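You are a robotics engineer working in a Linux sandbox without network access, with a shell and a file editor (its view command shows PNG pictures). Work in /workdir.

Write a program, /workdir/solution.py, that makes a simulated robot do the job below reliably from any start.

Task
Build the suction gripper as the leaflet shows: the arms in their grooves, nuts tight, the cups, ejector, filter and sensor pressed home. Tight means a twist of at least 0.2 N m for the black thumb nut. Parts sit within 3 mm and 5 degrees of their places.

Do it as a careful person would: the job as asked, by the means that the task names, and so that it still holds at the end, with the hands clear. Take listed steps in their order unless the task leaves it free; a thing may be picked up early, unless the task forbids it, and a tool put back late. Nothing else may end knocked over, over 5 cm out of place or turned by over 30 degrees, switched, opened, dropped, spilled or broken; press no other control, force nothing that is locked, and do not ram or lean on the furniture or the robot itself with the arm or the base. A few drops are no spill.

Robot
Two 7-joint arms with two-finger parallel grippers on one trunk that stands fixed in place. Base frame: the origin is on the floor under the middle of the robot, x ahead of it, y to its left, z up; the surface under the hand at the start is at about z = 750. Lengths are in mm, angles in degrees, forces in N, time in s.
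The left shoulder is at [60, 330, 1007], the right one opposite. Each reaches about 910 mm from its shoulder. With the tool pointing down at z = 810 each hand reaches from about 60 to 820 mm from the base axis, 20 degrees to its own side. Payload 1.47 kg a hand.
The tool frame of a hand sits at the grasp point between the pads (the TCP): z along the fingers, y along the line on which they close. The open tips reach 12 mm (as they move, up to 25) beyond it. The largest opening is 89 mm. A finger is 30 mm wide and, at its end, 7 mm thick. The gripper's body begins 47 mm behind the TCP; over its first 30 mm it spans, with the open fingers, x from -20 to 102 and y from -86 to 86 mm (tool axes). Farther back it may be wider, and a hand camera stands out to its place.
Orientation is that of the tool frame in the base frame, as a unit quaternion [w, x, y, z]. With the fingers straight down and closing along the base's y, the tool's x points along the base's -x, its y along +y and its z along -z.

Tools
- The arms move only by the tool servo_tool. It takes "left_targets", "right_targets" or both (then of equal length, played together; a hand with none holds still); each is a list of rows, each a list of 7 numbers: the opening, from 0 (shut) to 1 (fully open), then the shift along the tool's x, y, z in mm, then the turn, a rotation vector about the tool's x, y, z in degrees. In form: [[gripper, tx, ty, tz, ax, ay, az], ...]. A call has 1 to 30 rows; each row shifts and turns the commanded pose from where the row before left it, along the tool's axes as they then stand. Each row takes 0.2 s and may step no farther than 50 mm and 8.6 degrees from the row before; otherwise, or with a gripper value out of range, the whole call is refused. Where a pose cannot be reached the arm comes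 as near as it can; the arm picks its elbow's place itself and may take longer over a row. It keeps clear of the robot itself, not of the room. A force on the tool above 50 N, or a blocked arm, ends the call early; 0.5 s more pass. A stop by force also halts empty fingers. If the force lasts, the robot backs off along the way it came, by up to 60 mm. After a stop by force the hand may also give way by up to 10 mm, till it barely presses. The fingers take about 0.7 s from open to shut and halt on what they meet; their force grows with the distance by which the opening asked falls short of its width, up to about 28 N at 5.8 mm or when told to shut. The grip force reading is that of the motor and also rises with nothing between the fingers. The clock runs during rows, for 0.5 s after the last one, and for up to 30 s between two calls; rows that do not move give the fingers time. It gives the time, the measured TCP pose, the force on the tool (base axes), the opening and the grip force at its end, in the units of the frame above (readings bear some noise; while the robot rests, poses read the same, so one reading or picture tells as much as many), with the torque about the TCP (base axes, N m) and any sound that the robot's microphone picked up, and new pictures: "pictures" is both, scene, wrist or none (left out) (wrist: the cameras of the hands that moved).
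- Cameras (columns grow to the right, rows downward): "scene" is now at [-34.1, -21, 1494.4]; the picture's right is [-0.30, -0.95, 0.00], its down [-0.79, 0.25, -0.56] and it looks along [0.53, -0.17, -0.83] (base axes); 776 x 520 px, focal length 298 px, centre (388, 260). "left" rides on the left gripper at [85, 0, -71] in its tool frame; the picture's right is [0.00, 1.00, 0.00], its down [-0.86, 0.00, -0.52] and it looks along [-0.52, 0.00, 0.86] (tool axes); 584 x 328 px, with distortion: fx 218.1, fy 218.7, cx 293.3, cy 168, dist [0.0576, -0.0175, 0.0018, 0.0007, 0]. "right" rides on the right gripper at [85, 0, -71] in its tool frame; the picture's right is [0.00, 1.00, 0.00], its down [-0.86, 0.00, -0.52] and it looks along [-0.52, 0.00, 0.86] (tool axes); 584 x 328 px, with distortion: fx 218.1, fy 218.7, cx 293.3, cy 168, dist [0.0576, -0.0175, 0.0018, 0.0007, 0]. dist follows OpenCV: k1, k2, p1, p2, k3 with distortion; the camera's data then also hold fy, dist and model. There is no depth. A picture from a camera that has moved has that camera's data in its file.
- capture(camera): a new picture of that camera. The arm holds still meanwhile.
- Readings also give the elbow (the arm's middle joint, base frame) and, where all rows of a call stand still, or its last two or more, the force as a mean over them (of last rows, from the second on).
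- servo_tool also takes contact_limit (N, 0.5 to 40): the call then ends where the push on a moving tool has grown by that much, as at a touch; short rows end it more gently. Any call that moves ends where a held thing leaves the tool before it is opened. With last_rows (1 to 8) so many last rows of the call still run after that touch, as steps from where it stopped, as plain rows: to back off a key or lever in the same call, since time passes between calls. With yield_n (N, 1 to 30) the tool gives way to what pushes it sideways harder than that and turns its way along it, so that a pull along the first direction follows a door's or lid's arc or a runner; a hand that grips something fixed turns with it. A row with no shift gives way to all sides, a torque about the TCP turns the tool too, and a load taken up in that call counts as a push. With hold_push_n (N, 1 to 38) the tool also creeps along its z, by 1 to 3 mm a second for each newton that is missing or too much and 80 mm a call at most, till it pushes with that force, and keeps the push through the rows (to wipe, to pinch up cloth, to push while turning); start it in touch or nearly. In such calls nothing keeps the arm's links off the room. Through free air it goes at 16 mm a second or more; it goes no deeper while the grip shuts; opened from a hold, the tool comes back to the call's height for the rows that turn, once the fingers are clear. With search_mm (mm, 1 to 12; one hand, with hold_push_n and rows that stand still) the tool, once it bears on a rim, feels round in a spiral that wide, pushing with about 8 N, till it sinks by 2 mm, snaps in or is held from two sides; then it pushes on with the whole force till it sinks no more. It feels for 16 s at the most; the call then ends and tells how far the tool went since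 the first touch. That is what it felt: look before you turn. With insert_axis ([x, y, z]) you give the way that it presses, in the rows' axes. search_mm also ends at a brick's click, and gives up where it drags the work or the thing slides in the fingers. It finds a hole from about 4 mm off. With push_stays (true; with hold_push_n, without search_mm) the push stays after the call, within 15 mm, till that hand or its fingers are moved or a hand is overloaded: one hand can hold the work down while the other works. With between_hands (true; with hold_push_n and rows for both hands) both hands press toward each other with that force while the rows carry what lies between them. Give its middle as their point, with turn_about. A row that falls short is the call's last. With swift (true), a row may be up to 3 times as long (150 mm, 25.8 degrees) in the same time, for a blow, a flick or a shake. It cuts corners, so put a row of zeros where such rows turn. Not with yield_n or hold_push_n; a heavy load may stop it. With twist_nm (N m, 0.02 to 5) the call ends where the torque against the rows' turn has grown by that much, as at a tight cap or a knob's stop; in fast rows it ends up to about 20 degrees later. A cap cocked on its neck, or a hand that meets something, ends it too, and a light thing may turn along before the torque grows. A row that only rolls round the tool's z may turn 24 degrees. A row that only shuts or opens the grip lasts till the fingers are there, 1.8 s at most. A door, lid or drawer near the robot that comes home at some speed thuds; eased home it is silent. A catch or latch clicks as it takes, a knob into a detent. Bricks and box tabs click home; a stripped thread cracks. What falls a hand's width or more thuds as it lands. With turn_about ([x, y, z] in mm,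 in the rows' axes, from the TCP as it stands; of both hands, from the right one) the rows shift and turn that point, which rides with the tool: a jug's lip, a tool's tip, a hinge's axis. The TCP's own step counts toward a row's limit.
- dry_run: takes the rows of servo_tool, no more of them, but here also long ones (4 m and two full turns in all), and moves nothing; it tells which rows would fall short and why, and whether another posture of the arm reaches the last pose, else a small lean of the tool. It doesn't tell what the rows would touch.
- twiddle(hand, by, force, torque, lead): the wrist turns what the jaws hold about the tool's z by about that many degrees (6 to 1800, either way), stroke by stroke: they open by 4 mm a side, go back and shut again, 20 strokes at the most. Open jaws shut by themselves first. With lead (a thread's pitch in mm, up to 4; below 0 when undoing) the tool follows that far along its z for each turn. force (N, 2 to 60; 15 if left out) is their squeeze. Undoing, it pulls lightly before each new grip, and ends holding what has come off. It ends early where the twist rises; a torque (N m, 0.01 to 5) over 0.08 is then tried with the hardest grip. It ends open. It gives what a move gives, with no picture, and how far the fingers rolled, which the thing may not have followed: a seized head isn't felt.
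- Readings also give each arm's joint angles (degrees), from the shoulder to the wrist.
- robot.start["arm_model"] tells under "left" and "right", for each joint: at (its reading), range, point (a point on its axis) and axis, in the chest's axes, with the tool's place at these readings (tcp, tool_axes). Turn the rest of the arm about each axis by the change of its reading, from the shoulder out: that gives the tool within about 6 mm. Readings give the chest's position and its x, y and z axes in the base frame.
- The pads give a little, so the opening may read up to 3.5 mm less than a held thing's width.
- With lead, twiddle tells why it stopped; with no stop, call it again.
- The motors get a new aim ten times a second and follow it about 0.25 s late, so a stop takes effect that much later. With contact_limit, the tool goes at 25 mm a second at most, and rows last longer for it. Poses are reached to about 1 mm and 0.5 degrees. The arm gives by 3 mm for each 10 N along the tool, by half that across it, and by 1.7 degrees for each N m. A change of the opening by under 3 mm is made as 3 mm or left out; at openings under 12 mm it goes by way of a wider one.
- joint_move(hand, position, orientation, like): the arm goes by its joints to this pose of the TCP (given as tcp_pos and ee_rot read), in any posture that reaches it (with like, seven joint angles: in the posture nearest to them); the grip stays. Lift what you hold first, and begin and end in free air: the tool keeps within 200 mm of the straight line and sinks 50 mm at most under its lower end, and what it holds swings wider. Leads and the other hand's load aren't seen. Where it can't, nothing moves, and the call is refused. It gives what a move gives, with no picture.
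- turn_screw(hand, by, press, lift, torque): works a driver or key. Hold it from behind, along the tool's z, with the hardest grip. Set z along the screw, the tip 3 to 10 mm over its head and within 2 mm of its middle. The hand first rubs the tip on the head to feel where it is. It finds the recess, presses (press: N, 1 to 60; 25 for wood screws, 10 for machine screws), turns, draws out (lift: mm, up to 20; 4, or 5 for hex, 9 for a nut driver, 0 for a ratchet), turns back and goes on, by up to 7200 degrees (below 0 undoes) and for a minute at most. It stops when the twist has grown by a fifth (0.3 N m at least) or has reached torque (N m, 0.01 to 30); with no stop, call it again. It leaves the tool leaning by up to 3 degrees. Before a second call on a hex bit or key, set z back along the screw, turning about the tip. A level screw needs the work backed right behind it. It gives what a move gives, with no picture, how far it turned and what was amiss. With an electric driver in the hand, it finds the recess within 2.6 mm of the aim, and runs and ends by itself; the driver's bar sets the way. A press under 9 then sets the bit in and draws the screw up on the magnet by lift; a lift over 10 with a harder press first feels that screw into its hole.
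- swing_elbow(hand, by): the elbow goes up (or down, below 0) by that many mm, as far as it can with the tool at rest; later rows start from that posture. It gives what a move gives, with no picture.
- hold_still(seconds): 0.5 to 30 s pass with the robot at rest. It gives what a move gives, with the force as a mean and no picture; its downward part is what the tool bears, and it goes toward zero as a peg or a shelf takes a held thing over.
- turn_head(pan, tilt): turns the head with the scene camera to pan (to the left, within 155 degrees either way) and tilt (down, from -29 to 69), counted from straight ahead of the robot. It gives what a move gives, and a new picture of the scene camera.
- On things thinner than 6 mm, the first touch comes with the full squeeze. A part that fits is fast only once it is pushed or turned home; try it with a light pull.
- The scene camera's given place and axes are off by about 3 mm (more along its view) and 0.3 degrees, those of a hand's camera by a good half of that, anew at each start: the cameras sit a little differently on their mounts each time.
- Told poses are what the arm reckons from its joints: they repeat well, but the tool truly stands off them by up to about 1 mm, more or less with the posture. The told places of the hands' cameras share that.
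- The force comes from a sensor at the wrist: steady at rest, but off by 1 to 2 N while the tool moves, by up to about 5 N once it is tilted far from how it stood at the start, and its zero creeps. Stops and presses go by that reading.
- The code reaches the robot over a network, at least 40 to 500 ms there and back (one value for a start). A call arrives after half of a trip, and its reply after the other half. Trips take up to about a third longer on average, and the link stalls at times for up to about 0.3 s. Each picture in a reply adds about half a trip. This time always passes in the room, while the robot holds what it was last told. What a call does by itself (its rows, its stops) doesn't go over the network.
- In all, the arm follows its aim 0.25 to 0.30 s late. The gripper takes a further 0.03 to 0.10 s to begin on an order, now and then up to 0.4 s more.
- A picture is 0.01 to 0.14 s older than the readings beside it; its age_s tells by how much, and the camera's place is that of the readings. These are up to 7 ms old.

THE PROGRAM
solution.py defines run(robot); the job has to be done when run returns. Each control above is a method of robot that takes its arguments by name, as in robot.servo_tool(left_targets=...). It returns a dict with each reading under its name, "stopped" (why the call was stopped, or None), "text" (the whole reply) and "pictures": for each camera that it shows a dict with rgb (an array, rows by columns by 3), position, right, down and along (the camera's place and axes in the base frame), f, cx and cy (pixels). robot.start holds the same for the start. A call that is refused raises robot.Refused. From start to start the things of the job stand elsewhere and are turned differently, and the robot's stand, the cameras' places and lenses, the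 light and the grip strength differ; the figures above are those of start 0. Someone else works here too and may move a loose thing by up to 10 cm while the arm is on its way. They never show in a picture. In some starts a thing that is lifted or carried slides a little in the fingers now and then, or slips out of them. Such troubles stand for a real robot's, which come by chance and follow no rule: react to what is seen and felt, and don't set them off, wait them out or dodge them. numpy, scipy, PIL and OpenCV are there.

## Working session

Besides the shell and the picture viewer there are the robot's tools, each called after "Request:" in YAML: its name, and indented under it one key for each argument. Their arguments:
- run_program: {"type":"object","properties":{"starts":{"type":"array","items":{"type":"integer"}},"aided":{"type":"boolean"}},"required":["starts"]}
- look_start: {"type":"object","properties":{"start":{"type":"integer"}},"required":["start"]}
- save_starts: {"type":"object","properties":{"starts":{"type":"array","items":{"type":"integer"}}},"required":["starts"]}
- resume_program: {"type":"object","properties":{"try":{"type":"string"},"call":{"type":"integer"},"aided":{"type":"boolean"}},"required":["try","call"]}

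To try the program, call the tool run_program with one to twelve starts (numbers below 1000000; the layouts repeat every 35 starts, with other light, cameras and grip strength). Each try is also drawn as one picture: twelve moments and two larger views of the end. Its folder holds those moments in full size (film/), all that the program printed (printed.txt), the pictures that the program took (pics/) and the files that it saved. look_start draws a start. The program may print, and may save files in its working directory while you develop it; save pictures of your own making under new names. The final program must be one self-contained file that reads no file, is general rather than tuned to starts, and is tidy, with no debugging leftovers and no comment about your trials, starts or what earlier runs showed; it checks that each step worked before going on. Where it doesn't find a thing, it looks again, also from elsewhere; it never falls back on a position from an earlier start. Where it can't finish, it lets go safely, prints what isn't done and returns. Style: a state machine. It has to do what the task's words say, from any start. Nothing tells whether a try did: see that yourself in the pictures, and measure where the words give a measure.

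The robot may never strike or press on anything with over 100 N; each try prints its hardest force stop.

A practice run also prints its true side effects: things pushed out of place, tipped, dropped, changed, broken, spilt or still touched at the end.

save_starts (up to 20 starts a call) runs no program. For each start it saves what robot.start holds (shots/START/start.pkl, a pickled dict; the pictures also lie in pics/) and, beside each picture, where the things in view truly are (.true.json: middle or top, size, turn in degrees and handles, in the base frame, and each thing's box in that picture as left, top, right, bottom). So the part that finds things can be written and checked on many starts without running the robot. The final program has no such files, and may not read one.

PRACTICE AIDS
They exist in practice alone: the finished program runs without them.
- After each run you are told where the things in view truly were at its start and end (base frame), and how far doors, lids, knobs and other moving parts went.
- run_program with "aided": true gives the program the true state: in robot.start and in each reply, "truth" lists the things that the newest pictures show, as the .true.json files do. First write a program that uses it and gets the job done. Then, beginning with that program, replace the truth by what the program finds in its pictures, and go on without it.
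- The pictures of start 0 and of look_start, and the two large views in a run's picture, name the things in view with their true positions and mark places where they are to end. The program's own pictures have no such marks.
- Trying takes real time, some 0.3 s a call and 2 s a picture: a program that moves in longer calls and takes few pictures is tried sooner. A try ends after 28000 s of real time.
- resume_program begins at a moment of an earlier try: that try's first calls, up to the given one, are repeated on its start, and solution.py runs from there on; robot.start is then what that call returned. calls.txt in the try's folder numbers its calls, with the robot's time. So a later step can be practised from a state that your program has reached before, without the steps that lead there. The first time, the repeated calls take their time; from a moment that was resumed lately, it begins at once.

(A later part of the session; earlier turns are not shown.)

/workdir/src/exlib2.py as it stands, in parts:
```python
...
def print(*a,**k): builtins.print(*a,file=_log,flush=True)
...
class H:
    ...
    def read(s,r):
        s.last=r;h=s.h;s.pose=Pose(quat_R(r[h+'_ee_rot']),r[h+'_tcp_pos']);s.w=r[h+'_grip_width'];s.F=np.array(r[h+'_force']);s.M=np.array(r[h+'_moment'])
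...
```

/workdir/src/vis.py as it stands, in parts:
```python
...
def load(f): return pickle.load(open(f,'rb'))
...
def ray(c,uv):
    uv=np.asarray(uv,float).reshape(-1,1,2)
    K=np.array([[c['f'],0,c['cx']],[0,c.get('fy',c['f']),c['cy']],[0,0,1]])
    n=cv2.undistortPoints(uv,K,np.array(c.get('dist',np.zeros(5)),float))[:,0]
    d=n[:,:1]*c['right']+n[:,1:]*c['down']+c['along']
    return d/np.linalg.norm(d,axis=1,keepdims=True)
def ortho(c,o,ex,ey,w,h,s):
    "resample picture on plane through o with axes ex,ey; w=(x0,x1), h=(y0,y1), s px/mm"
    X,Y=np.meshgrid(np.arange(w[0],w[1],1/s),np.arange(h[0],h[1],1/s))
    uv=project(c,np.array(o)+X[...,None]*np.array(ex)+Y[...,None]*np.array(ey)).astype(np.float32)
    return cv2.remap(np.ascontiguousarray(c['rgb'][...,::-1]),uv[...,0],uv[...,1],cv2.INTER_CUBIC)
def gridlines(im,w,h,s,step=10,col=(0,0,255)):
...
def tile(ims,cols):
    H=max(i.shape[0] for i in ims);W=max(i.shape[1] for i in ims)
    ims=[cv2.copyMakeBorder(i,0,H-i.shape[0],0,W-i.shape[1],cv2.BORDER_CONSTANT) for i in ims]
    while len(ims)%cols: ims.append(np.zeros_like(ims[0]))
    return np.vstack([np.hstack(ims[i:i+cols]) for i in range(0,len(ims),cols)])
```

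View /workdir/tmp/g.png

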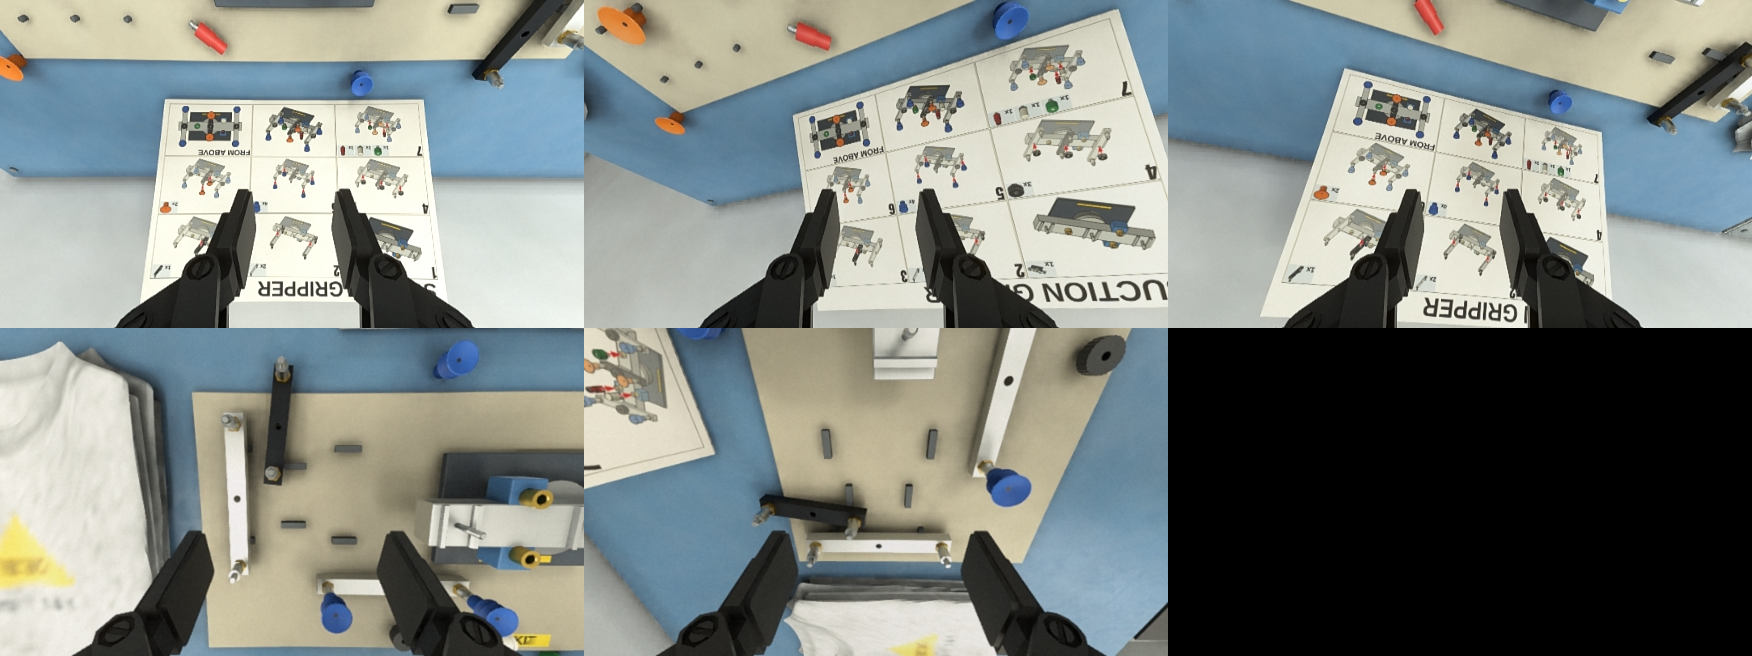

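```bash
cd /workdir; cat tmp/dimfit.py | head -120; cat tmp/mats.py; cat > tmp/t.py <<'E'
import sys; sys.path.insert(0,'src')
from vis import *
np.set_printoptions(precision=1,suppress=True)
L=[load(f'runs/010_start52/leaf{i}.pkl') for i in range(3)]
def tri(obs):
    A=np.zeros((3,3));b=np.zeros(3)
    for c,uv in obs:
        d=ray(c,uv)[0];M=np.eye(3)-np.outer(d,d);A+=M;b+=M@np.array(c['position'])
    return np.linalg.solve(A,b)
for c in L:
    for k in ('position','right','down','along'): c[k]=np.array(c[k])
B=np.array([640,-120,758])
print(tri([(L[0],(165,99)),(L[1],(793-584,116)),(L[2],(1346-1168,68))])-B)
print(tri([(L[0],(423,99)),(L[1],(1118-584,10)),(L[2],(1602-1168,131))])-B)
print(tri([(L[1],(818-584,311)),(L[2],(1260-1168,317))])-B)
R=[load(f'runs/010_start52/rest{i}.pkl') for i in range(2)]
for c in R:
    for k in ('position','right','down','along'): c[k]=np.array(c[k])
ims=[gridlines(ortho(c,B+[0,0,8],[0,1,0],[1,0,0],(160,360),(-70,100),4),(160,360),(-70,100),4) for c in R]
cv2.imwrite('tmp/g.png',tile(ims,2))
print([t for t in L[0]['truth'] if 'leaf' in t['name']])
E
python tmp/t.py
```

```text
# offline: fit dimensions + hand-eye + poses by edges
exec(open('src/a_geom.py').read());exec(open('tmp/mats.py').read());exec(open('src/vis.py').read())
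np.set_printoptions(precision=2,suppress=True,linewidth=170)
class V:
    def __init__(s,f):
        s.c=c=load(f);s.name=f;s.im=cv2.GaussianBlur(c['rgb'].astype(np.float32),(0,0),0.6)
        U,_,Vt=np.linalg.svd(np.stack([c['right'],c['down'],c['along']],1));s.told=Pose(U@Vt,c['position']);s.key=(f.rsplit('/',1)[0],c['cam'])
    def proj(s,cam,P):
        return project(dict(s.c,position=cam.pos,right=cam.rot[:,0],down=cam.rot[:,1],along=cam.rot[:,2]),P)
    def rays(s,cam,uv): return ray(dict(s.c,right=cam.rot[:,0],down=cam.rot[:,1],along=cam.rot[:,2]),uv)
def delta(d): return Pose(turn(d[3:]),d[:3])
def match(v,cam,solid,pose,L,bg):
    eye=cam.pos;P,T,own=solid.edges(pose.inverse()(eye));W=pose(P)
    uv=v.proj(cam,W);t=unit(v.proj(cam,W+0.1*T@pose.rot.T)-uv);n=np.c_[t[:,1],-t[:,0]]
    d=norm(W-eye);ok=(uv>5).all(1)&(uv<[578,322]).all(1)&((W-eye)@cam.axis>20)
    uv[~ok]=100
    (ta,ma),(tb,mb)=[solid.cast(pose,eye,v.rays(cam,uv+s*n)) for s in(.7,-.7)]
    t0,_=solid.cast(pose,eye,unit(W-eye))
    ma=np.where(np.isfinite(ta),ma,bg);mb=np.where(np.isfinite(tb),mb,bg)
    with np.errstate(all='ignore'): ok&=(t0>d-.3-2*(own>=len(solid.boxes)))&((ma!=mb)|(np.abs(ta-tb)>4))
    fing=v.rays(cam,uv)@cam.rot;fx,fy=fing[:,0]/fing[:,2],fing[:,1]/fing[:,2]
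    ok&=~((fy>.13)&(np.abs(fx)>.27)&(np.abs(fx)<.45+(fy-.13)*1.1))
    S=np.arange(-L-.5,L+.6,.5);q=(uv[:,None]+S[None,:,None]*n[:,None]).astype(np.float32)
    pr=cv2.remap(v.im,q[...,0],q[...,1],cv2.INTER_CUBIC);g=pr[:,2:]-pr[:,:-2];S=S[1:-1]
    w=COLOUR[ma]-COLOUR[mb];pol=(norm(w)>70)&(ma!=STEEL)&(mb!=STEEL)&(ma!=UNKNOWN)&(mb!=UNKNOWN)
    e=np.where(pol[:,None],(g*unit(w)[:,None]).sum(-1),norm(g))
    k=np.clip((e*np.exp(-.5*(S/L)**2)).argmax(1),1,len(S)-2);i=np.arange(len(k))
    a,b,c=e[i,k-1],e[i,k],e[i,k+1];ok&=(b>=a-1)&(b>=c-1)&(b>7)
    off=S[k]+.5*np.clip(.5*(a-c)/np.minimum(a-2*b+c,-1e-6),-1,1)
    return ok,uv+off[:,None]*n,n,np.minimum(b/30,1),uv
def fit(objs,dims,free,he=None,Ls=(8,6,5,4,3,3,2,2,2),show=None,zoom=3,cols=4,half=None,hesig=(1.5,.2)):
    "objs: list of dict(make,pose,views,sig(6),bg)"
    views=list({id(v):v for o in objs for v in o['views']}.values());keys=sorted({v.key for v in views})
    x={('he',k):np.zeros(6) if not he or k not in he else he[k].copy() for k in keys};sig={('he',k):np.repeat(hesig,3) for k in keys};x0={k:v.copy() for k,v in x.items()}
    for v in views: x['v',id(v)]=np.zeros(6);sig['v',id(v)]=np.repeat([.3,.03],3)
    for i,o in enumerate(objs): x['o',i]=np.zeros(6);sig['o',i]=np.array(o['sig'],float)
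    x['d']=np.zeros(len(free));sig['d']=np.full(len(free),3.)
    ks=list(x);sl={};n=0
    for k in ks: sl[k]=slice(n,n+len(x[k]));n+=len(x[k])
    X_=np.concatenate([x[k] for k in ks]);X0=X_.copy();SIG=np.concatenate([sig[k] for k in ks])
    cam=lambda X_,v:v.told@delta(X_[sl['he',v.key]]+X_[sl['v',id(v)]])
    pos=lambda X_,i:Pose(turn(X_[sl['o',i]][3:])@objs[i]['pose'].rot,objs[i]['pose'].pos+X_[sl['o',i]][:3])
    dm=lambda X_:dict(dims,**{k:dims[k]+d for k,d in zip(free,X_[sl['d']])})
    for it,L in enumerate(Ls):
        A=np.diag(1/SIG**2);B=-(X_-X0)/SIG**2;out=[];rs=[]
        for i,o in enumerate(objs):
            sol=o['make'](dm(X_));sols={}
            for j in range(sl['d'].start,sl['d'].stop):
                Xj=X_.copy();Xj[j]+=1e-3;sols[j]=o['make'](dm(Xj))
            for v in o['views']:
                ok,tg,nn,w,uv=match(v,cam(X_,v),sol,pos(X_,i),L,o.get('bg',UNKNOWN));out.append((v,uv[ok],tg[ok]))
                def res(X_,s):
                    c=cam(X_,v);p=pos(X_,i);P=s.edges(p.inverse()(c.pos))[0]
                    return ((v.proj(c,p(P[ok]))-tg[ok])*nn[ok]).sum(1) if len(P)==len(ok) else r
                r=None;r=res(X_,sol);J=np.zeros((len(r),n))
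                for k in (('he',v.key),('v',id(v)),('o',i),'d'):
                    if k=='d' and it<2: continue
                    for j in range(sl[k].start,sl[k].stop):
                        Xj=X_.copy();Xj[j]+=1e-3;J[:,j]=(res(Xj,sols.get(j,sol))-r)/1e-3
                W=w[ok]/(1+(r/(.2*L))**2)/.7**2;A+=J.T@(J*W[:,None]);B-=J.T@(W*r);rs.append(np.abs(r))
        X_+=np.linalg.solve(A,B)
    sd=np.sqrt(np.diag(np.linalg.inv(A)))
    print('median res',np.median(np.concatenate(rs)));print({k:(round(float(dm(X_)[k]),2),round(float(s),2)) for k,s in zip(free,sd[sl['d']])})
    for k in keys: print('he',k,X_[sl['he',k]])
    for i in range(len(objs)): print('obj',i,pos(X_,i).pos,pos(X_,i).axis,X_[sl['o',i]][3:])
    if show:
        ims=[]
        for v,uv,tg in out:
            if len(uv)<3: continue
            lo=np.maximum(uv.min(0)-8,0).astype(int);hi=(uv.max(0)+8).astype(int)
            im=cv2.resize(np.ascontiguousarray(v.c['rgb'][lo[1]:hi[1],lo[0]:hi[0],::-1]),None,fx=zoom,fy=zoom,interpolation=cv2.INTER_CUBIC)
            for a in uv: cv2.circle(im,tuple(np.round(((a-lo+.5)*zoom-.5)*4).astype(int)),4,(0,255,255),-1,cv2.LINE_AA,2)
            ims.append(im)
        cv2.imwrite(show,tile(ims[:half],cols))
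    return dm(X_),{k:X_[sl['he',k]] for k in keys},[pos(X_,i) for i in range(len(objs))]
NAMES='UNKNOWN TABLE BOARD SILVER STEEL BRASS BLACK PLATE BLOCK BLUE ORANGE RED GREEN WHITE YELLOW FINGER PAPER HOLE GREY'.split()
for i,n in enumerate(NAMES): globals()[n]=i
COLOUR=np.array([(128,128,128),(85,130,175),(185,178,158),(185,187,188),(150,150,150),(190,150,55),(50,50,52),(80,85,98),(85,135,190),(40,75,175),(235,110,30),(200,50,45),(50,140,65),(225,222,212),(235,200,60),(30,30,30),(225,222,212),(25,25,25),(70,72,75)],float)
[ 188.7 -205.1    5. ]
[188.2 203.1   3.3]
[ 340.1 -208.   257.9]
[]
```

View /workdir/tmp/g.png

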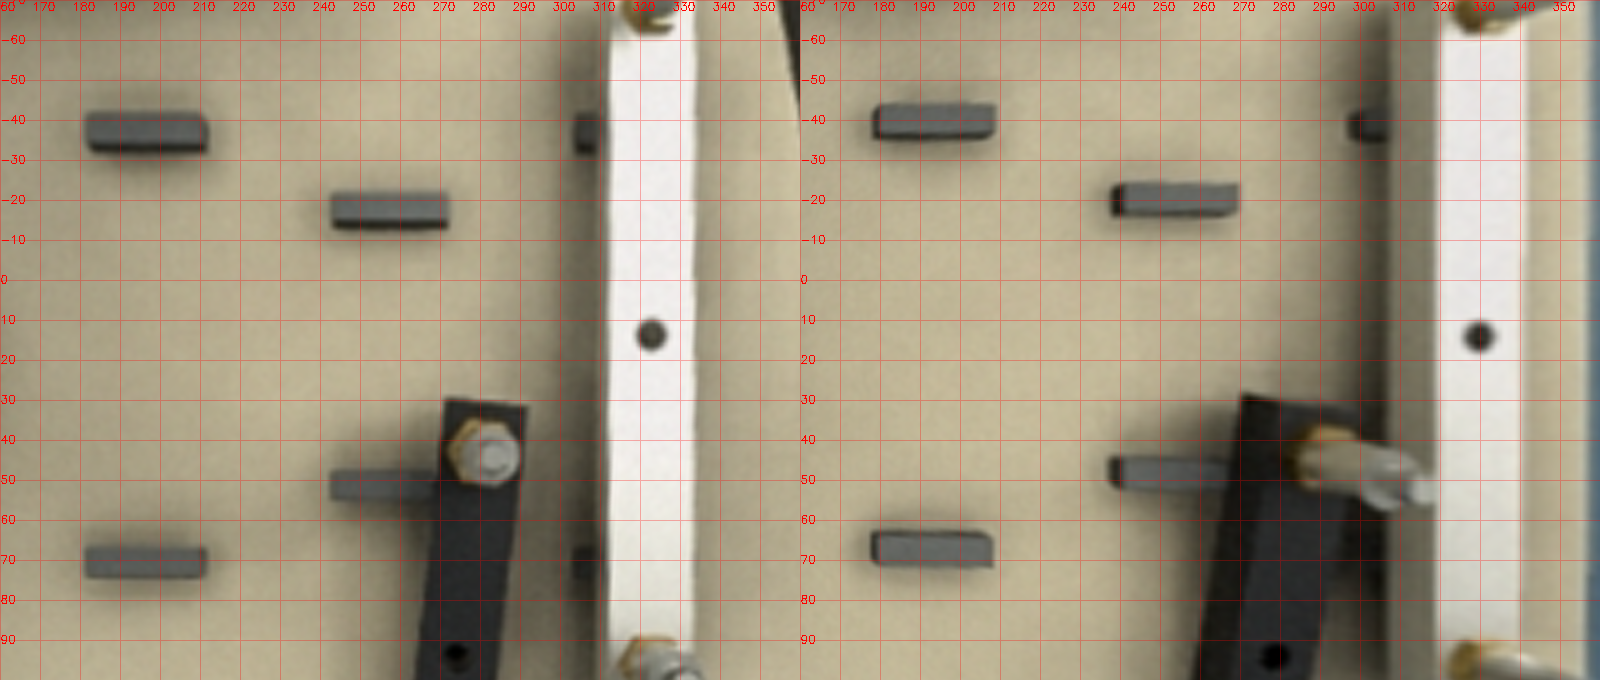

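```bash
cd /workdir
cat > tmp/t.py <<'E'
import pickle,numpy as np
T=pickle.load(open('tmp/truth0.pkl','rb'))
print(T[26][0] if isinstance(T[26],list) else list(T[26].items())[0])
print([t['name'] for t in T[26]])
for l in range(35):
    d={}
    for t in T[l]: d.setdefault(t['name'],[]).append(t)
    b=[t for t in T[l] if 'board' in t['name']]
    o=np.array(b[0]['centre'])+[30,0,4] if b else None
    s=''
    for t in T[l]:
        if any(k in t['name'] for k in('leaf','shirt','body')): s+=' %s %s %s'%(t['name'][:10],(np.array(t['centre'])-o).astype(int) if o is not None else t['centre'],t['yaw'])
    print(l,o,s)
E
python tmp/t.py
```

```text
{'name': 'long silver arm', 'centre': [655.0, 250.0, 788.0], 'size': [20.0, 180.0, 45.0], 'yaw': -90.0, 'tilt': 0, 'foot_top_z': [766.0, 811.0]}
['long silver arm', 'short black arm', 'long silver arm', 'black thumb nut', 'blue bellows cup', 'blue bellows cup', 'black thumb nut', 'orange flat cup', 'orange flat cup', 'black thumb nut', 'blue bellows cup', 'blue bellows cup', 'red ejector', 'white filter', 'green vacuum sensor', 'white antistatic t-shirt']
0 None  gripper bo [640.0, -170.0, 805.0] -90.0Traceback (most recent call last):
  File "/workdir/tmp/t.py", line 12, in <module>
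    if any(k in t['name'] for k in('leaf','shirt','body')): s+=' %s %s %s'%(t['name'][:10],(np.array(t['centre'])-o).astype(int) if o is not None else t['centre'],t['yaw'])
                                                                                                                                                                   ~^^^^^^^
KeyError: 'yaw'
```

```bash
cd /workdir; ls shots/0 shots/0/pics; cat > tmp/t.py <<'E'
import pickle,numpy as np,json,glob
T=pickle.load(open('tmp/truth0.pkl','rb'))
for l in range(35):
    s=''
    for t in T[l]:
        if any(k in t['name'] for k in('leaf','shirt','body','board')): s+=' | %s %s'%(t['name'][:10],[int(v) for v in t.get('centre',t.get('middle',[0]))])
    s+=' || '+' '.join('%d:%d'%(t['foot_top_z'][0],t['tilt']) for t in T[l] if t['name'].endswith('arm'))
    print(l,s)
print(open('shots/0/pics/000_scene.true.json').read()[-1500:] if glob.glob('shots/0/pics/000_scene.true.json') else '')
E
python tmp/t.py
```

```text
shots/0:
pics
start.pkl

shots/0/pics:
000_left.json
000_left.png
000_left.true.json
000_right.json
000_right.png
000_right.true.json
000_scene.json
000_scene.png
000_scene.true.json
0  | gripper bo [640, -170, 805] || 766:0 758:0 758:90
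1  | white anti [598, -621, 793] || 758:0 766:0 766:0
2  | gripper bo [640, -170, 805] || 758:27 766:0 758:4
3  | gripper bo [640, -20, 805] || 766:0 758:4 758:4
4  | gripper bo [640, -120, 805] || 766:0 766:0 758:26
5  | gripper bo [640, -70, 805] || 758:16 766:0 766:0
6  | white anti [648, -671, 793] || 766:0 766:0 766:0
7  | folded whi [627, 484, 779] || 758:0 758:5 766:0
8  | gripper bo [640, -120, 805] || 766:0 766:0 766:0
9  | gripper bo [640, -120, 805] || 766:0 750:0 758:0
10  | gripper bo [640, -70, 805] || 758:0 758:32 750:0
11  | gripper bo [640, -120, 805] || 750:48 766:0 758:0
12  | gripper bo [640, -20, 805] || 766:0 766:0 766:0
13  | gripper bo [640, -70, 805] || 766:0 758:54 766:0
14  | gripper bo [640, -120, 805] || 758:0 766:0 758:0
15  | white anti [598, -621, 793] || 758:3 758:8 758:0
16  | folded whi [627, 434, 779] || 766:0 766:0 750:0
17  | gripper bo [640, -120, 805] || 766:0 756:6 758:0
18  | white anti [598, -621, 793] || 755:13 754:6 758:0
19  | gripper bo [640, 30, 805] || 758:0 758:0 766:0
20  | white anti [648, -621, 793] || 758:0 766:0 766:0
21  | gripper bo [640, -70, 805] || 758:3 766:0 753:8
22  | white anti [598, -671, 793] || 766:0 766:0 766:0
23  | gripper bo [640, -70, 805] || 758:0 758:5 766:0
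24  | gripper bo [640, -120, 805] || 758:0 755:6 766:0
25  | white anti [598, -521, 793] || 758:26 766:0 766:0
26  | white anti [598, -571, 793] || 766:0 766:0 766:0
27  | white anti [598, -621, 793] || 766:0 758:49 766:0
28  | gripper bo [640, -20, 805] || 758:28 758:9 758:0
29  | white anti [648, -571, 793] || 758:0 766:0 766:0
30  | gripper bo [640, -70, 805] || 750:41 758:14 758:0
31  | gripper bo [640, -120, 805] || 750:48 766:0 758:0
32  | gripper bo [640, -120, 805] || 758:0 758:90 758:0
33  | gripper bo [640, -70, 805] || 758:3 766:0 758:90
34  | white anti [598, -621, 793] || 766:0 758:90 758:0
36.0, 25.0], "yaw": -60.0, "tilt": 0, "foot_top_z": [758.0, 783.0], "box": [466, 193, 477, 203]}, {"name": "orange flat cup", "centre": [655.0, -432.0, 770.0], "size": [36.0, 36.0, 25.0], "yaw": -90.0, "tilt": 0, "foot_top_z": [758.0, 783.0], "box": [437, 182, 447, 192]}, {"name": "black thumb nut", "centre": [432.0, -156.0, 759.0], "size": [26.0, 26.0, 19.0], "yaw": -110.0, "tilt": 0, "foot_top_z": [750.0, 769.0], "box": [380, 255, 389, 265]}, {"name": "blue bellows cup", "centre": [654.0, -508.0, 774.0], "size": [30.0, 30.0, 32.0], "yaw": -69.0, "tilt": 0, "foot_top_z": [758.0, 790.0], "box": [458, 176, 467, 188]}, {"name": "blue bellows cup", "centre": [790.0, -476.0, 766.0], "size": [30.0, 30.0, 32.0], "yaw": -146.0, "tilt": 0, "foot_top_z": [750.0, 782.0], "box": [434, 156, 442, 167]}, {"name": "red ejector", "centre": [589.0, -384.0, 767.0], "size": [18.0, 18.0, 46.0], "yaw": -77.0, "tilt": 90, "foot_top_z": [757.0, 777.0], "box": [431, 200, 442, 211]}, {"name": "white filter", "centre": [479.0, -318.0, 769.0], "size": [22.0, 22.0, 43.0], "yaw": 124.0, "tilt": 90, "foot_top_z": [756.0, 782.0], "box": [423, 229, 437, 240]}, {"name": "green vacuum sensor", "centre": [508.0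, -411.0, 770.0], "size": [24.0, 24.0, 34.0], "yaw": 55.0, "tilt": 90, "foot_top_z": [758.0, 782.0], "box": [449, 215, 457, 226]}, {"name": "gripper body", "centre": [640.0, -170.0, 805.0], "size": [270.0, 130.0, 94.0], "yaw": -90.0, "tilt": 0, "foot_top_z": [758.0, 852.0], "box": [325, 181, 411, 230]}]}
```

View /workdir/start0/pics/000_scene.png

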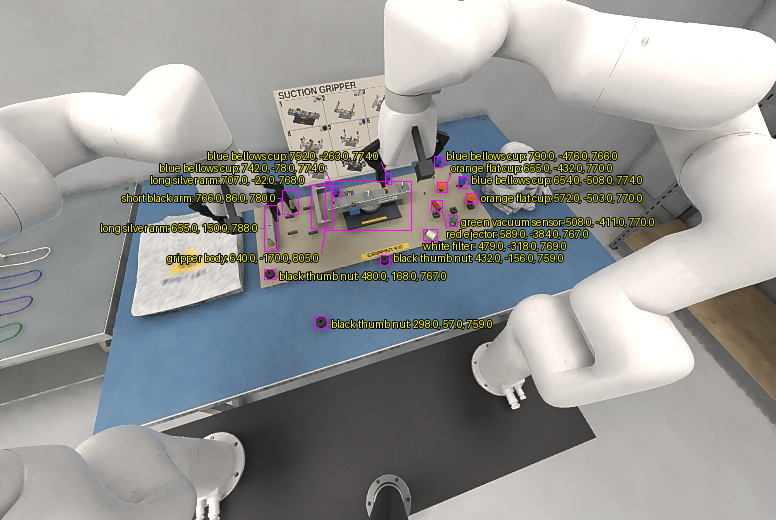

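```bash
cd /workdir; cat > tmp/t.py <<'E'
import pickle,numpy as np,cv2
T=pickle.load(open('tmp/truth0.pkl','rb'))
B={}
for l in range(35):
    for t in T[l]:
        c=np.array(t.get('centre',t.get('middle',[0,0,0])),float)
        if 'body' in t['name']: B[l]=c[:2];break
        if 'antist' in t['name'] and c[1]<-300: B[l]=c[:2]+[42,501]
        if 'folded' in t['name'] : B[l]=c[:2]+[13,-554]
pickle.dump(B,open('tmp/bodies.pkl','wb'))
print({l:tuple(int(v) for v in b) for l,b in B.items()})
im=np.full((1300,2400,3),255,np.uint8);s=2
f=lambda x,y:(int(1200-y*s),int(500-x*s))
cv2.rectangle(im,f(-190,-370),f(130,370),(0,0,0));cv2.rectangle(im,f(-65,-135),f(65,135),(0,0,0));cv2.line(im,f(188,-204),f(188,204),(0,0,0))
cv2.rectangle(im,f(-156,368),f(130,740),(128,128,128));cv2.polylines(im,[np.array([f(46,-433),f(-155,-431),f(-119,-623),f(82,-549)])],True,(128,128,128))
col={'long':(150,150,150),'shor':(0,0,0),'blac':(60,60,60),'blue':(255,0,0),'oran':(0,128,255),'red ':(0,0,255),'whit':(200,0,200),'gree':(0,160,0)}
for l in range(35):
    for t in T[l]:
        if 'shirt' in t['name'] or t['name'][:4] not in col: continue
        c=np.array(t['centre'])[:2]-B[l];k=t['name'][:4]
        if k in('long','shor'):
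            a=np.radians(t['yaw']+90);d=np.array([np.cos(a),np.sin(a)])*t['size'][1]/2*np.cos(np.radians(t['tilt'] if t['tilt']<80 else 0))
            cv2.line(im,f(*(c-d)),f(*(c+d)),col[k],2)
        else: cv2.circle(im,f(*c),8,col[k],-1 if t['tilt']<20 else 2)
        if t['tilt']>20 and k not in('red ','whit','gree'): cv2.putText(im,str(l),f(c[0],c[1]-5),0,.7,(0,0,0),2)
for x in range(-400,300,100): cv2.putText(im,str(x),f(x,590),0,.8,(0,0,0),2)
for y in range(-500,600,100): cv2.putText(im,str(y),f(235,y),0,.8,(0,0,0),2)
cv2.imwrite('tmp/g.png',cv2.resize(im,None,fx=.66,fy=.66,interpolation=cv2.INTER_AREA))
E
python tmp/t.py
```

```text
{0: (640, -170), 1: (640, -120), 2: (640, -170), 3: (640, -20), 4: (640, -120), 5: (640, -70), 6: (690, -170), 7: (640, -70), 8: (640, -120), 9: (640, -120), 10: (640, -70), 11: (640, -120), 12: (640, -20), 13: (640, -70), 14: (640, -120), 15: (640, -120), 16: (640, -120), 17: (640, -120), 18: (640, -120), 19: (640, 30), 20: (690, -120), 21: (640, -70), 22: (640, -170), 23: (640, -70), 24: (640, -120), 25: (640, -20), 26: (640, -70), 27: (640, -120), 28: (640, -20), 29: (690, -70), 30: (640, -70), 31: (640, -120), 32: (640, -120), 33: (640, -70), 34: (640, -120)}
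```

View /workdir/tmp/g.png

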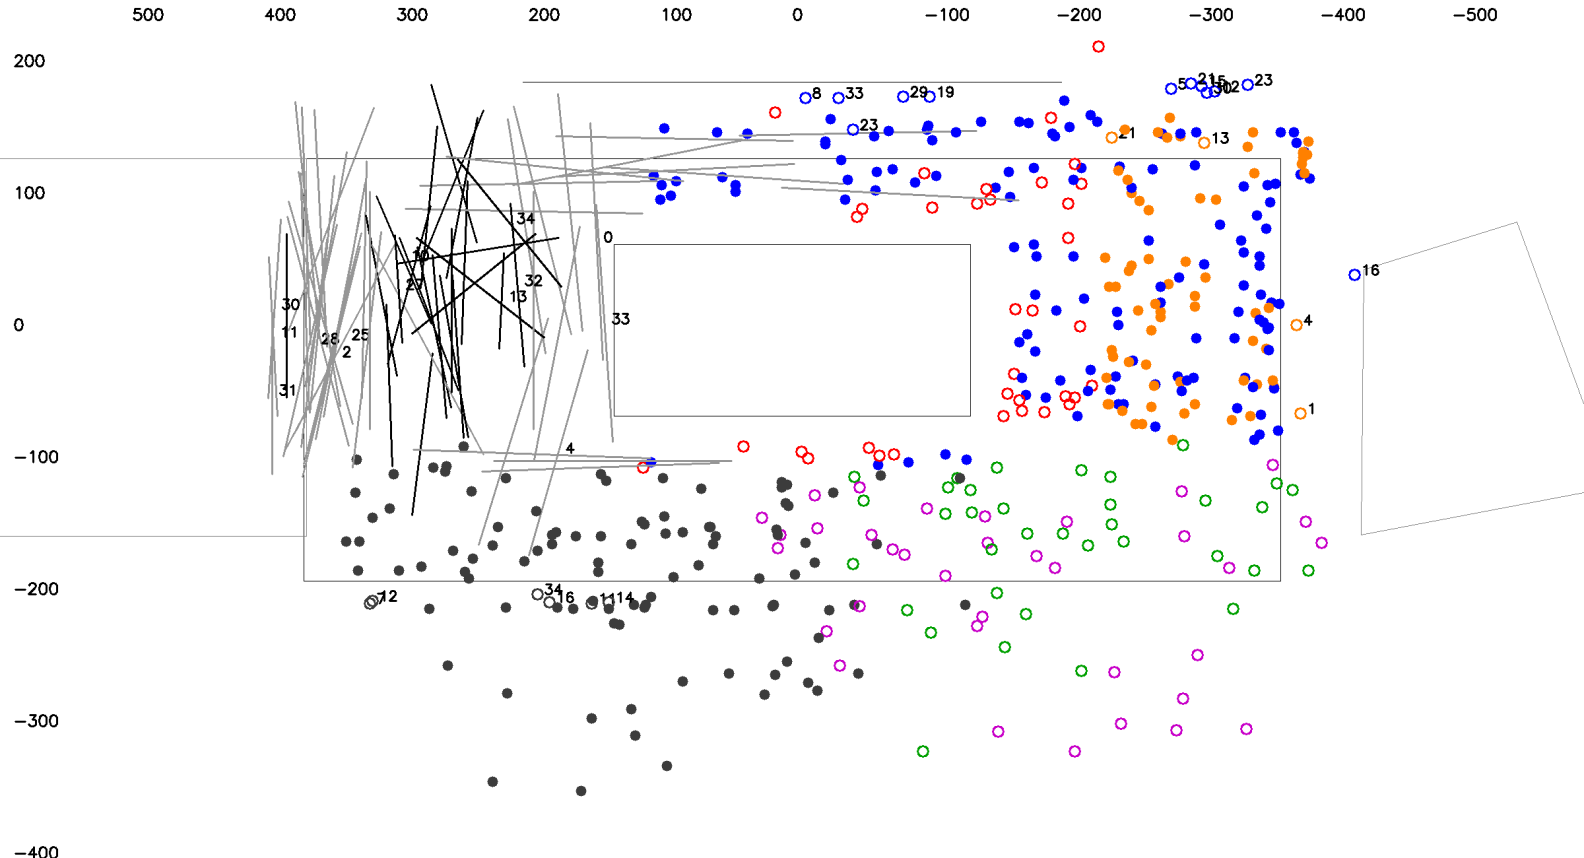

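```bash
cd /workdir; ls runs/007_start26 runs/008_start26 runs/009_start26 runs/009_start96 runs/010_start17 runs/010_start122 runs/010_start87 runs/009_start131| tr '\n' ' '; echo; cat tmp/ex7.py | head -70
```

```text
runs/007_start26: calls.txt end.pkl film film.png held.pkl nutheld.pkl nuton.pkl nuton2.pkl nutover.pkl off-3_0.pkl off0_-3.pkl off0_0.pkl off0_1.5.pkl off1.5_0.pkl over.pkl pics placed.pkl printed.txt solution.py srch-3_0.pkl srch0_-3.pkl srch1.5_0.pkl tw0.pkl tw1.pkl tw2.pkl  runs/008_start26: b1end.pkl b1f12.pkl b1f18.pkl b1f25.pkl b1f32.pkl b1f6.pkl b1held.pkl b1over.pkl b1touch.pkl b2end.pkl b2f12.pkl b2f18.pkl b2f25.pkl b2f32.pkl b2f6.pkl b2held.pkl b2over.pkl b2touch.pkl calls.txt fast.pkl film film.png nutend.pkl pics printed.txt solution.py  runs/009_start131: calls.txt cup1end.pkl cup1free.pkl cup1held.pkl cup1over.pkl cup1push.pkl cup1touch.pkl cup2end.pkl cup2free.pkl cup2held.pkl cup2over.pkl cup2push.pkl cup2touch.pkl film film.png nutend.pkl pics printed.txt solution.py  runs/009_start26: calls.txt cup1end.pkl cup1free.pkl cup1held.pkl cup1over.pkl cup1push.pkl cup1touch.pkl cup2end.pkl cup2free.pkl cup2held.pkl cup2over.pkl cup2push.pkl cup2touch.pkl film film.png nutend.pkl pics printed.txt solution.py  runs/009_start96: calls.txt cup1end.pkl cup1free.pkl cup1held.pkl cup1over.pkl cup1push.pkl cup1touch.pkl cup2end.pkl cup2free.pkl cup2held.pkl cup2over.pkl cup2push.pkl cup2search.pkl cup2touch.pkl film film.png nutend.pkl pics printed.txt solution.py  runs/010_start122: c1free.pkl c1held.pkl c1over.pkl c1pull.pkl c1push.pkl c1touch.pkl c2free.pkl c2held.pkl c2over.pkl c2pull.pkl c2push.pkl c2touch.pkl calls.txt film film.png log.txt pics printed.txt solution.py  runs/010_start17: c1free.pkl c1held.pkl c1over.pkl c1pull.pkl c1push.pkl c1touch.pkl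 c2free.pkl c2held.pkl c2over.pkl c2pull.pkl c2push.pkl c2touch.pkl calls.txt film film.png log.txt pics printed.txt solution.py  runs/010_start87: c1free.pkl c1held.pkl c1over.pkl c1pull.pkl c1push.pkl c1touch.pkl c2free.pkl c2held.pkl c2over.pkl c2pull.pkl c2push.pkl c2touch.pkl calls.txt film film.png log.txt pics printed.txt solution.py 
exec(open('/workdir/src/exlib2.py').read())
def cup(h,src,dst,tipz,tag,name,comp,off,al=0,az=180,g=0):
    R=down(az,al);tip=lambda p:p+[0,0,tipz]-R[:,2]*24.5
    h.jm(tip(src)+[0,0,150],R);h.go(tip(src)+[0,0,30],g=.5);h.go(tip(src),contact_limit=5);h.go(g=g);h.by([0,0,160]);h.snap(tag+'held',[name])
    zero=tip(dst)+off;h.go(zero+[0,0,140]);h.go(zero+[0,0,25])
    st=lambda t:(print('  depth',t,h.pose.pos-zero),h.snap(tag+t,[name]))
    h.go(zero+[0,0,6]);st('over');h.by([0,0,-16],contact_limit=3,step=1);st('touch')
    out=unit((zero-[60,-330,0])*[1,1,0])
    r=h.by(vec(0,0,-20)-out*20*comp,contact_limit=30,step=.7);st('push')
    if not r['stopped']: h.go(h.pose.pos+[0,0,0]+(h.aim.pos-h.pose.pos)*0);h.aim=h.aim
    h.by([0,0,8],contact_limit=6,step=.5);st('pull')
    h.go(g=.5);h.by([0,0,60]);st('free')
def run(robot):
    s,A=layout();L=H(robot,'left');h=H(robot,'right');v=(s-17)//35
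    L.jm([300,350,1050],down(-60))
    off=[(0,0,0),(1.3,0,0),(0,1.3,0),(-1.5,-1,0)][v]
    cup(h,vec(610,-346,758),vec(541,-62,803),14,'c1','blue',0,off,az=180)
    cup(h,vec(689,-474,758),vec(541,94,803),14,'c2','blue',.09,off,al=[0,0,20,35][v],az=[120,180,0,0][v])
    if v==0:
        h.jm([684,-70,914],down(0,15));print(h.last['right_joint angles']);h.by([0,0,50]);print(h.last['right_joint angles']);h.go([690,-70,926],down(0,0));print(h.last['text'])
        h.jm([550,-270,900],down(0,45));print(h.last['right_joint angles']);h.go([550,-270,900],down(180,0));print(h.last['text']);h.go([640,-126,930],down(180,0));print(h.last['text'])
    if v==1:
        for i,(az,el,d,y) in enumerate([(0,40,330,-120),(-20,35,300,-200),(15,45,300,-150)]):
            p,R=view([880,y,860],d,az,el);h.jm(p,R);h.snap(f'leaf{i}')
        for i,(az,el,d) in enumerate([(180,80,260),(90,60,260)]):
            p,R=view([655,138,760],d,az,el)
            if i==0: h.jm([300,-350,1050],down(60))
            L.jm(p,R);L.snap(f'rest{i}')
```

```bash
cd /workdir; cat > tmp/t.py <<'E'
import sys; sys.path.insert(0,'src')
from vis import *
fs='010_start17/c1held 010_start17/c1over 010_start17/c1push 010_start17/c1free 010_start122/c2held 010_start122/c2over 009_start26/cup1held 009_start26/cup1over 009_start26/cup1free 007_start26/nutheld 007_start26/nutover 007_start26/over'.split()
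ims=[]
for f in fs:
    c=load('runs/'+f+'.pkl');im=np.ascontiguousarray(c['rgb'][90:250,203:383,::-1]);im=cv2.resize(im,None,fx=2.2,fy=2.2,interpolation=cv2.INTER_CUBIC);cv2.putText(im,f[4:]+' w%.1f'%[v for k,v in c.items() if k.startswith('pose_')][0][2],(3,14),0,.5,(0,0,255),1);ims.append(im)
cv2.imwrite('tmp/g.png',tile(ims,4))
E
python tmp/t.py; cut -c1-260 runs/010_start17/log.txt | head -32
```

```text
joint l T5.9/8.2 p [ 299.9  350.  1049.9] d [-0.1  0.  -0.1] [-0.16 -0.04  0.25] F [ 0.   0.  -0.1] w 88.9 gf 0.0 
joint r T9.6/6.7 p [ 610.  -346.   945.9] d [ 0.   0.  -0.6] [-0.   -0.11 -0.23] F [-0.1 -0.1 -0.3] w 88.9 gf 0.0 
servo r T1.4/1.7 p [ 610.3 -346.   826.9] d [0.3 0.  0.4] [ 0.11  0.11 -0.23] F [-0.1 -0.4  0. ] w 44.3 gf 0.0 
servo r T2.0/2.9 p [ 609.9 -346.   796.6] d [-0.1  0.   0.1] [ 0.11  0.11 -0.34] F [ 0.1 -0.2  0. ] w 44.3 gf 0.1 
servo r T1.4/2.9 p [ 609.9 -346.   797. ] d [-0.1  0.   0.5] [ 0.11  0.11 -0.23] F [ 0.  -0.3  1. ] w 20.2 gf 27.8 
servo r T1.7/3.9 p [ 610.  -345.7  956.9] d [0.  0.3 0.4] [ 0.11  0.11 -0.23] F [ 0.  -0.5  0.3] w 20.2 gf 28.2 
    c1held blue bellows cup [610.0, -346.0, 934.0] -17.0 2 [917.0, 950.0]
servo r T2.5/5.3 p [541.1 -62.  981.4] d [ 0.1  0.  -0.1] [ 0.    0.23 -0.34] F [ 0.2 -0.7 -0.4] w 20.2 gf 27.9 
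servo r T1.4/3.3 p [540.9 -61.9 867. ] d [-0.1  0.1  0.5] [ 0.11  0.11 -0.23] F [ 0.4 -0.2  0.2] w 20.2 gf 27.7 
servo r T1.0/2.1 p [540.7 -61.5 848.3] d [-0.3  0.5  0.8] [ 0.11 -0.   -0.23] F [ 0.5 -0.8  0.1] w 25.2 gf 27.9 
  depth over [-0.3  0.5  6.8]
    c1over blue bellows cup [540.0, -62.0, 825.0] -17.0 3 [809.0, 842.0]
servo r T3.4/8.3 p [541.2 -61.7 838.8] d [0.2 0.3 7.3] [ 0.    0.11 -0.23] F [ 0.2 -0.4  0.9] w 29.2 gf 27.9 stopped in row 12 (right hand): TOUCH
  depth touch [ 0.2  0.3 -2.7]
    c1touch blue bellows cup [541.0, -61.0, 817.0] -17.0 2 [800.0, 834.0]
servo r T7.0/17.0 p [543.7 -61.3 832.3] d [ 2.5  0.4 13.5] [ 0.23 -0.57 -0.  ] F [-3.7 -4.2 20.7] w 29.2 gf 28.4 heard: snap
  depth push [ 2.7  0.7 -9.2]
    c1push blue bellows cup [543.0, -61.0, 810.0] -17.0 3 [793.0, 827.0]
servo r T1.3/3.8 p [543.4 -61.1 832.5] d [-0.3  0.2  0.2] [ 0.11 -0.   -0.  ] F [ 0.1 -0.8  1.3] w 29.2 gf 27.9 
servo r T4.0/10.0 p [542.7 -61.7 840.3] d [-1.  -0.4  0. ] [0. 0. 0.] F [ 0.  -0.1 -0.9] w 29.2 gf 27.7 
  depth pull [ 1.7  0.3 -1.2]
    c1pull blue bellows cup [542.0, -61.0, 818.0] -17.0 4 [801.0, 836.0]
servo r T1.5/2.5 p [542.9 -61.5 840.6] d [-0.8 -0.2  0.3] [0. 0. 0.] F [-0.1 -0.3 -0.1] w 44.3 gf 0.0 
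servo r T1.2/1.5 p [543.2 -62.  899.7] d [-0.5 -0.7 -0.6] [ 0.11 -0.   -0.  ] F [ 0.3 -0.3  0. ] w 44.3 gf 0.1 
  depth free [ 2.2  0.  58.2]
    c1free blue bellows cup [542.0, -63.0, 810.0] -16.0 4 [793.0, 827.0]
joint r T2.0/2.7 p [ 688.2 -476.2  945.6] d [-0.8 -2.2 -0.9] [-0.1   0.06 -0.1 ] F [ 0.2 -0.5 -0.5] w 44.3 gf 0.1 
servo r T1.4/1.9 p [ 689.9 -473.9  827. ] d [0.9 0.1 0.5] [ 0.1  -0.06 -0.1 ] F [-0.2  0.   1. ] w 44.3 gf 0.1 
servo r T2.0/3.0 p [ 688.7 -473.7  796.1] d [-0.3  0.3 -0.4] [ 0.06  0.1  -0.1 ] F [-0.1 -0.4  0.1] w 44.3 gf 0.1 
servo r T1.4/2.9 p [ 688.8 -474.   796.9] d [-0.2  0.   0.4] [ 0.1  -0.06 -0.1 ] F [-0.3 -0.7  1. ] w 20.5 gf 27.7 
servo r T1.7/3.5 p [ 689.  -474.1  957.5] d [ 0.  -0.1  1. ] [ 0.1  -0.06 -0.  ] F [-0.1 -0.5  0.1] w 20.2 gf 28.0 
    c2held blue bellows cup [690.0, -474.0, 935.0] 90.0 1 [918.0, 951.0]
```

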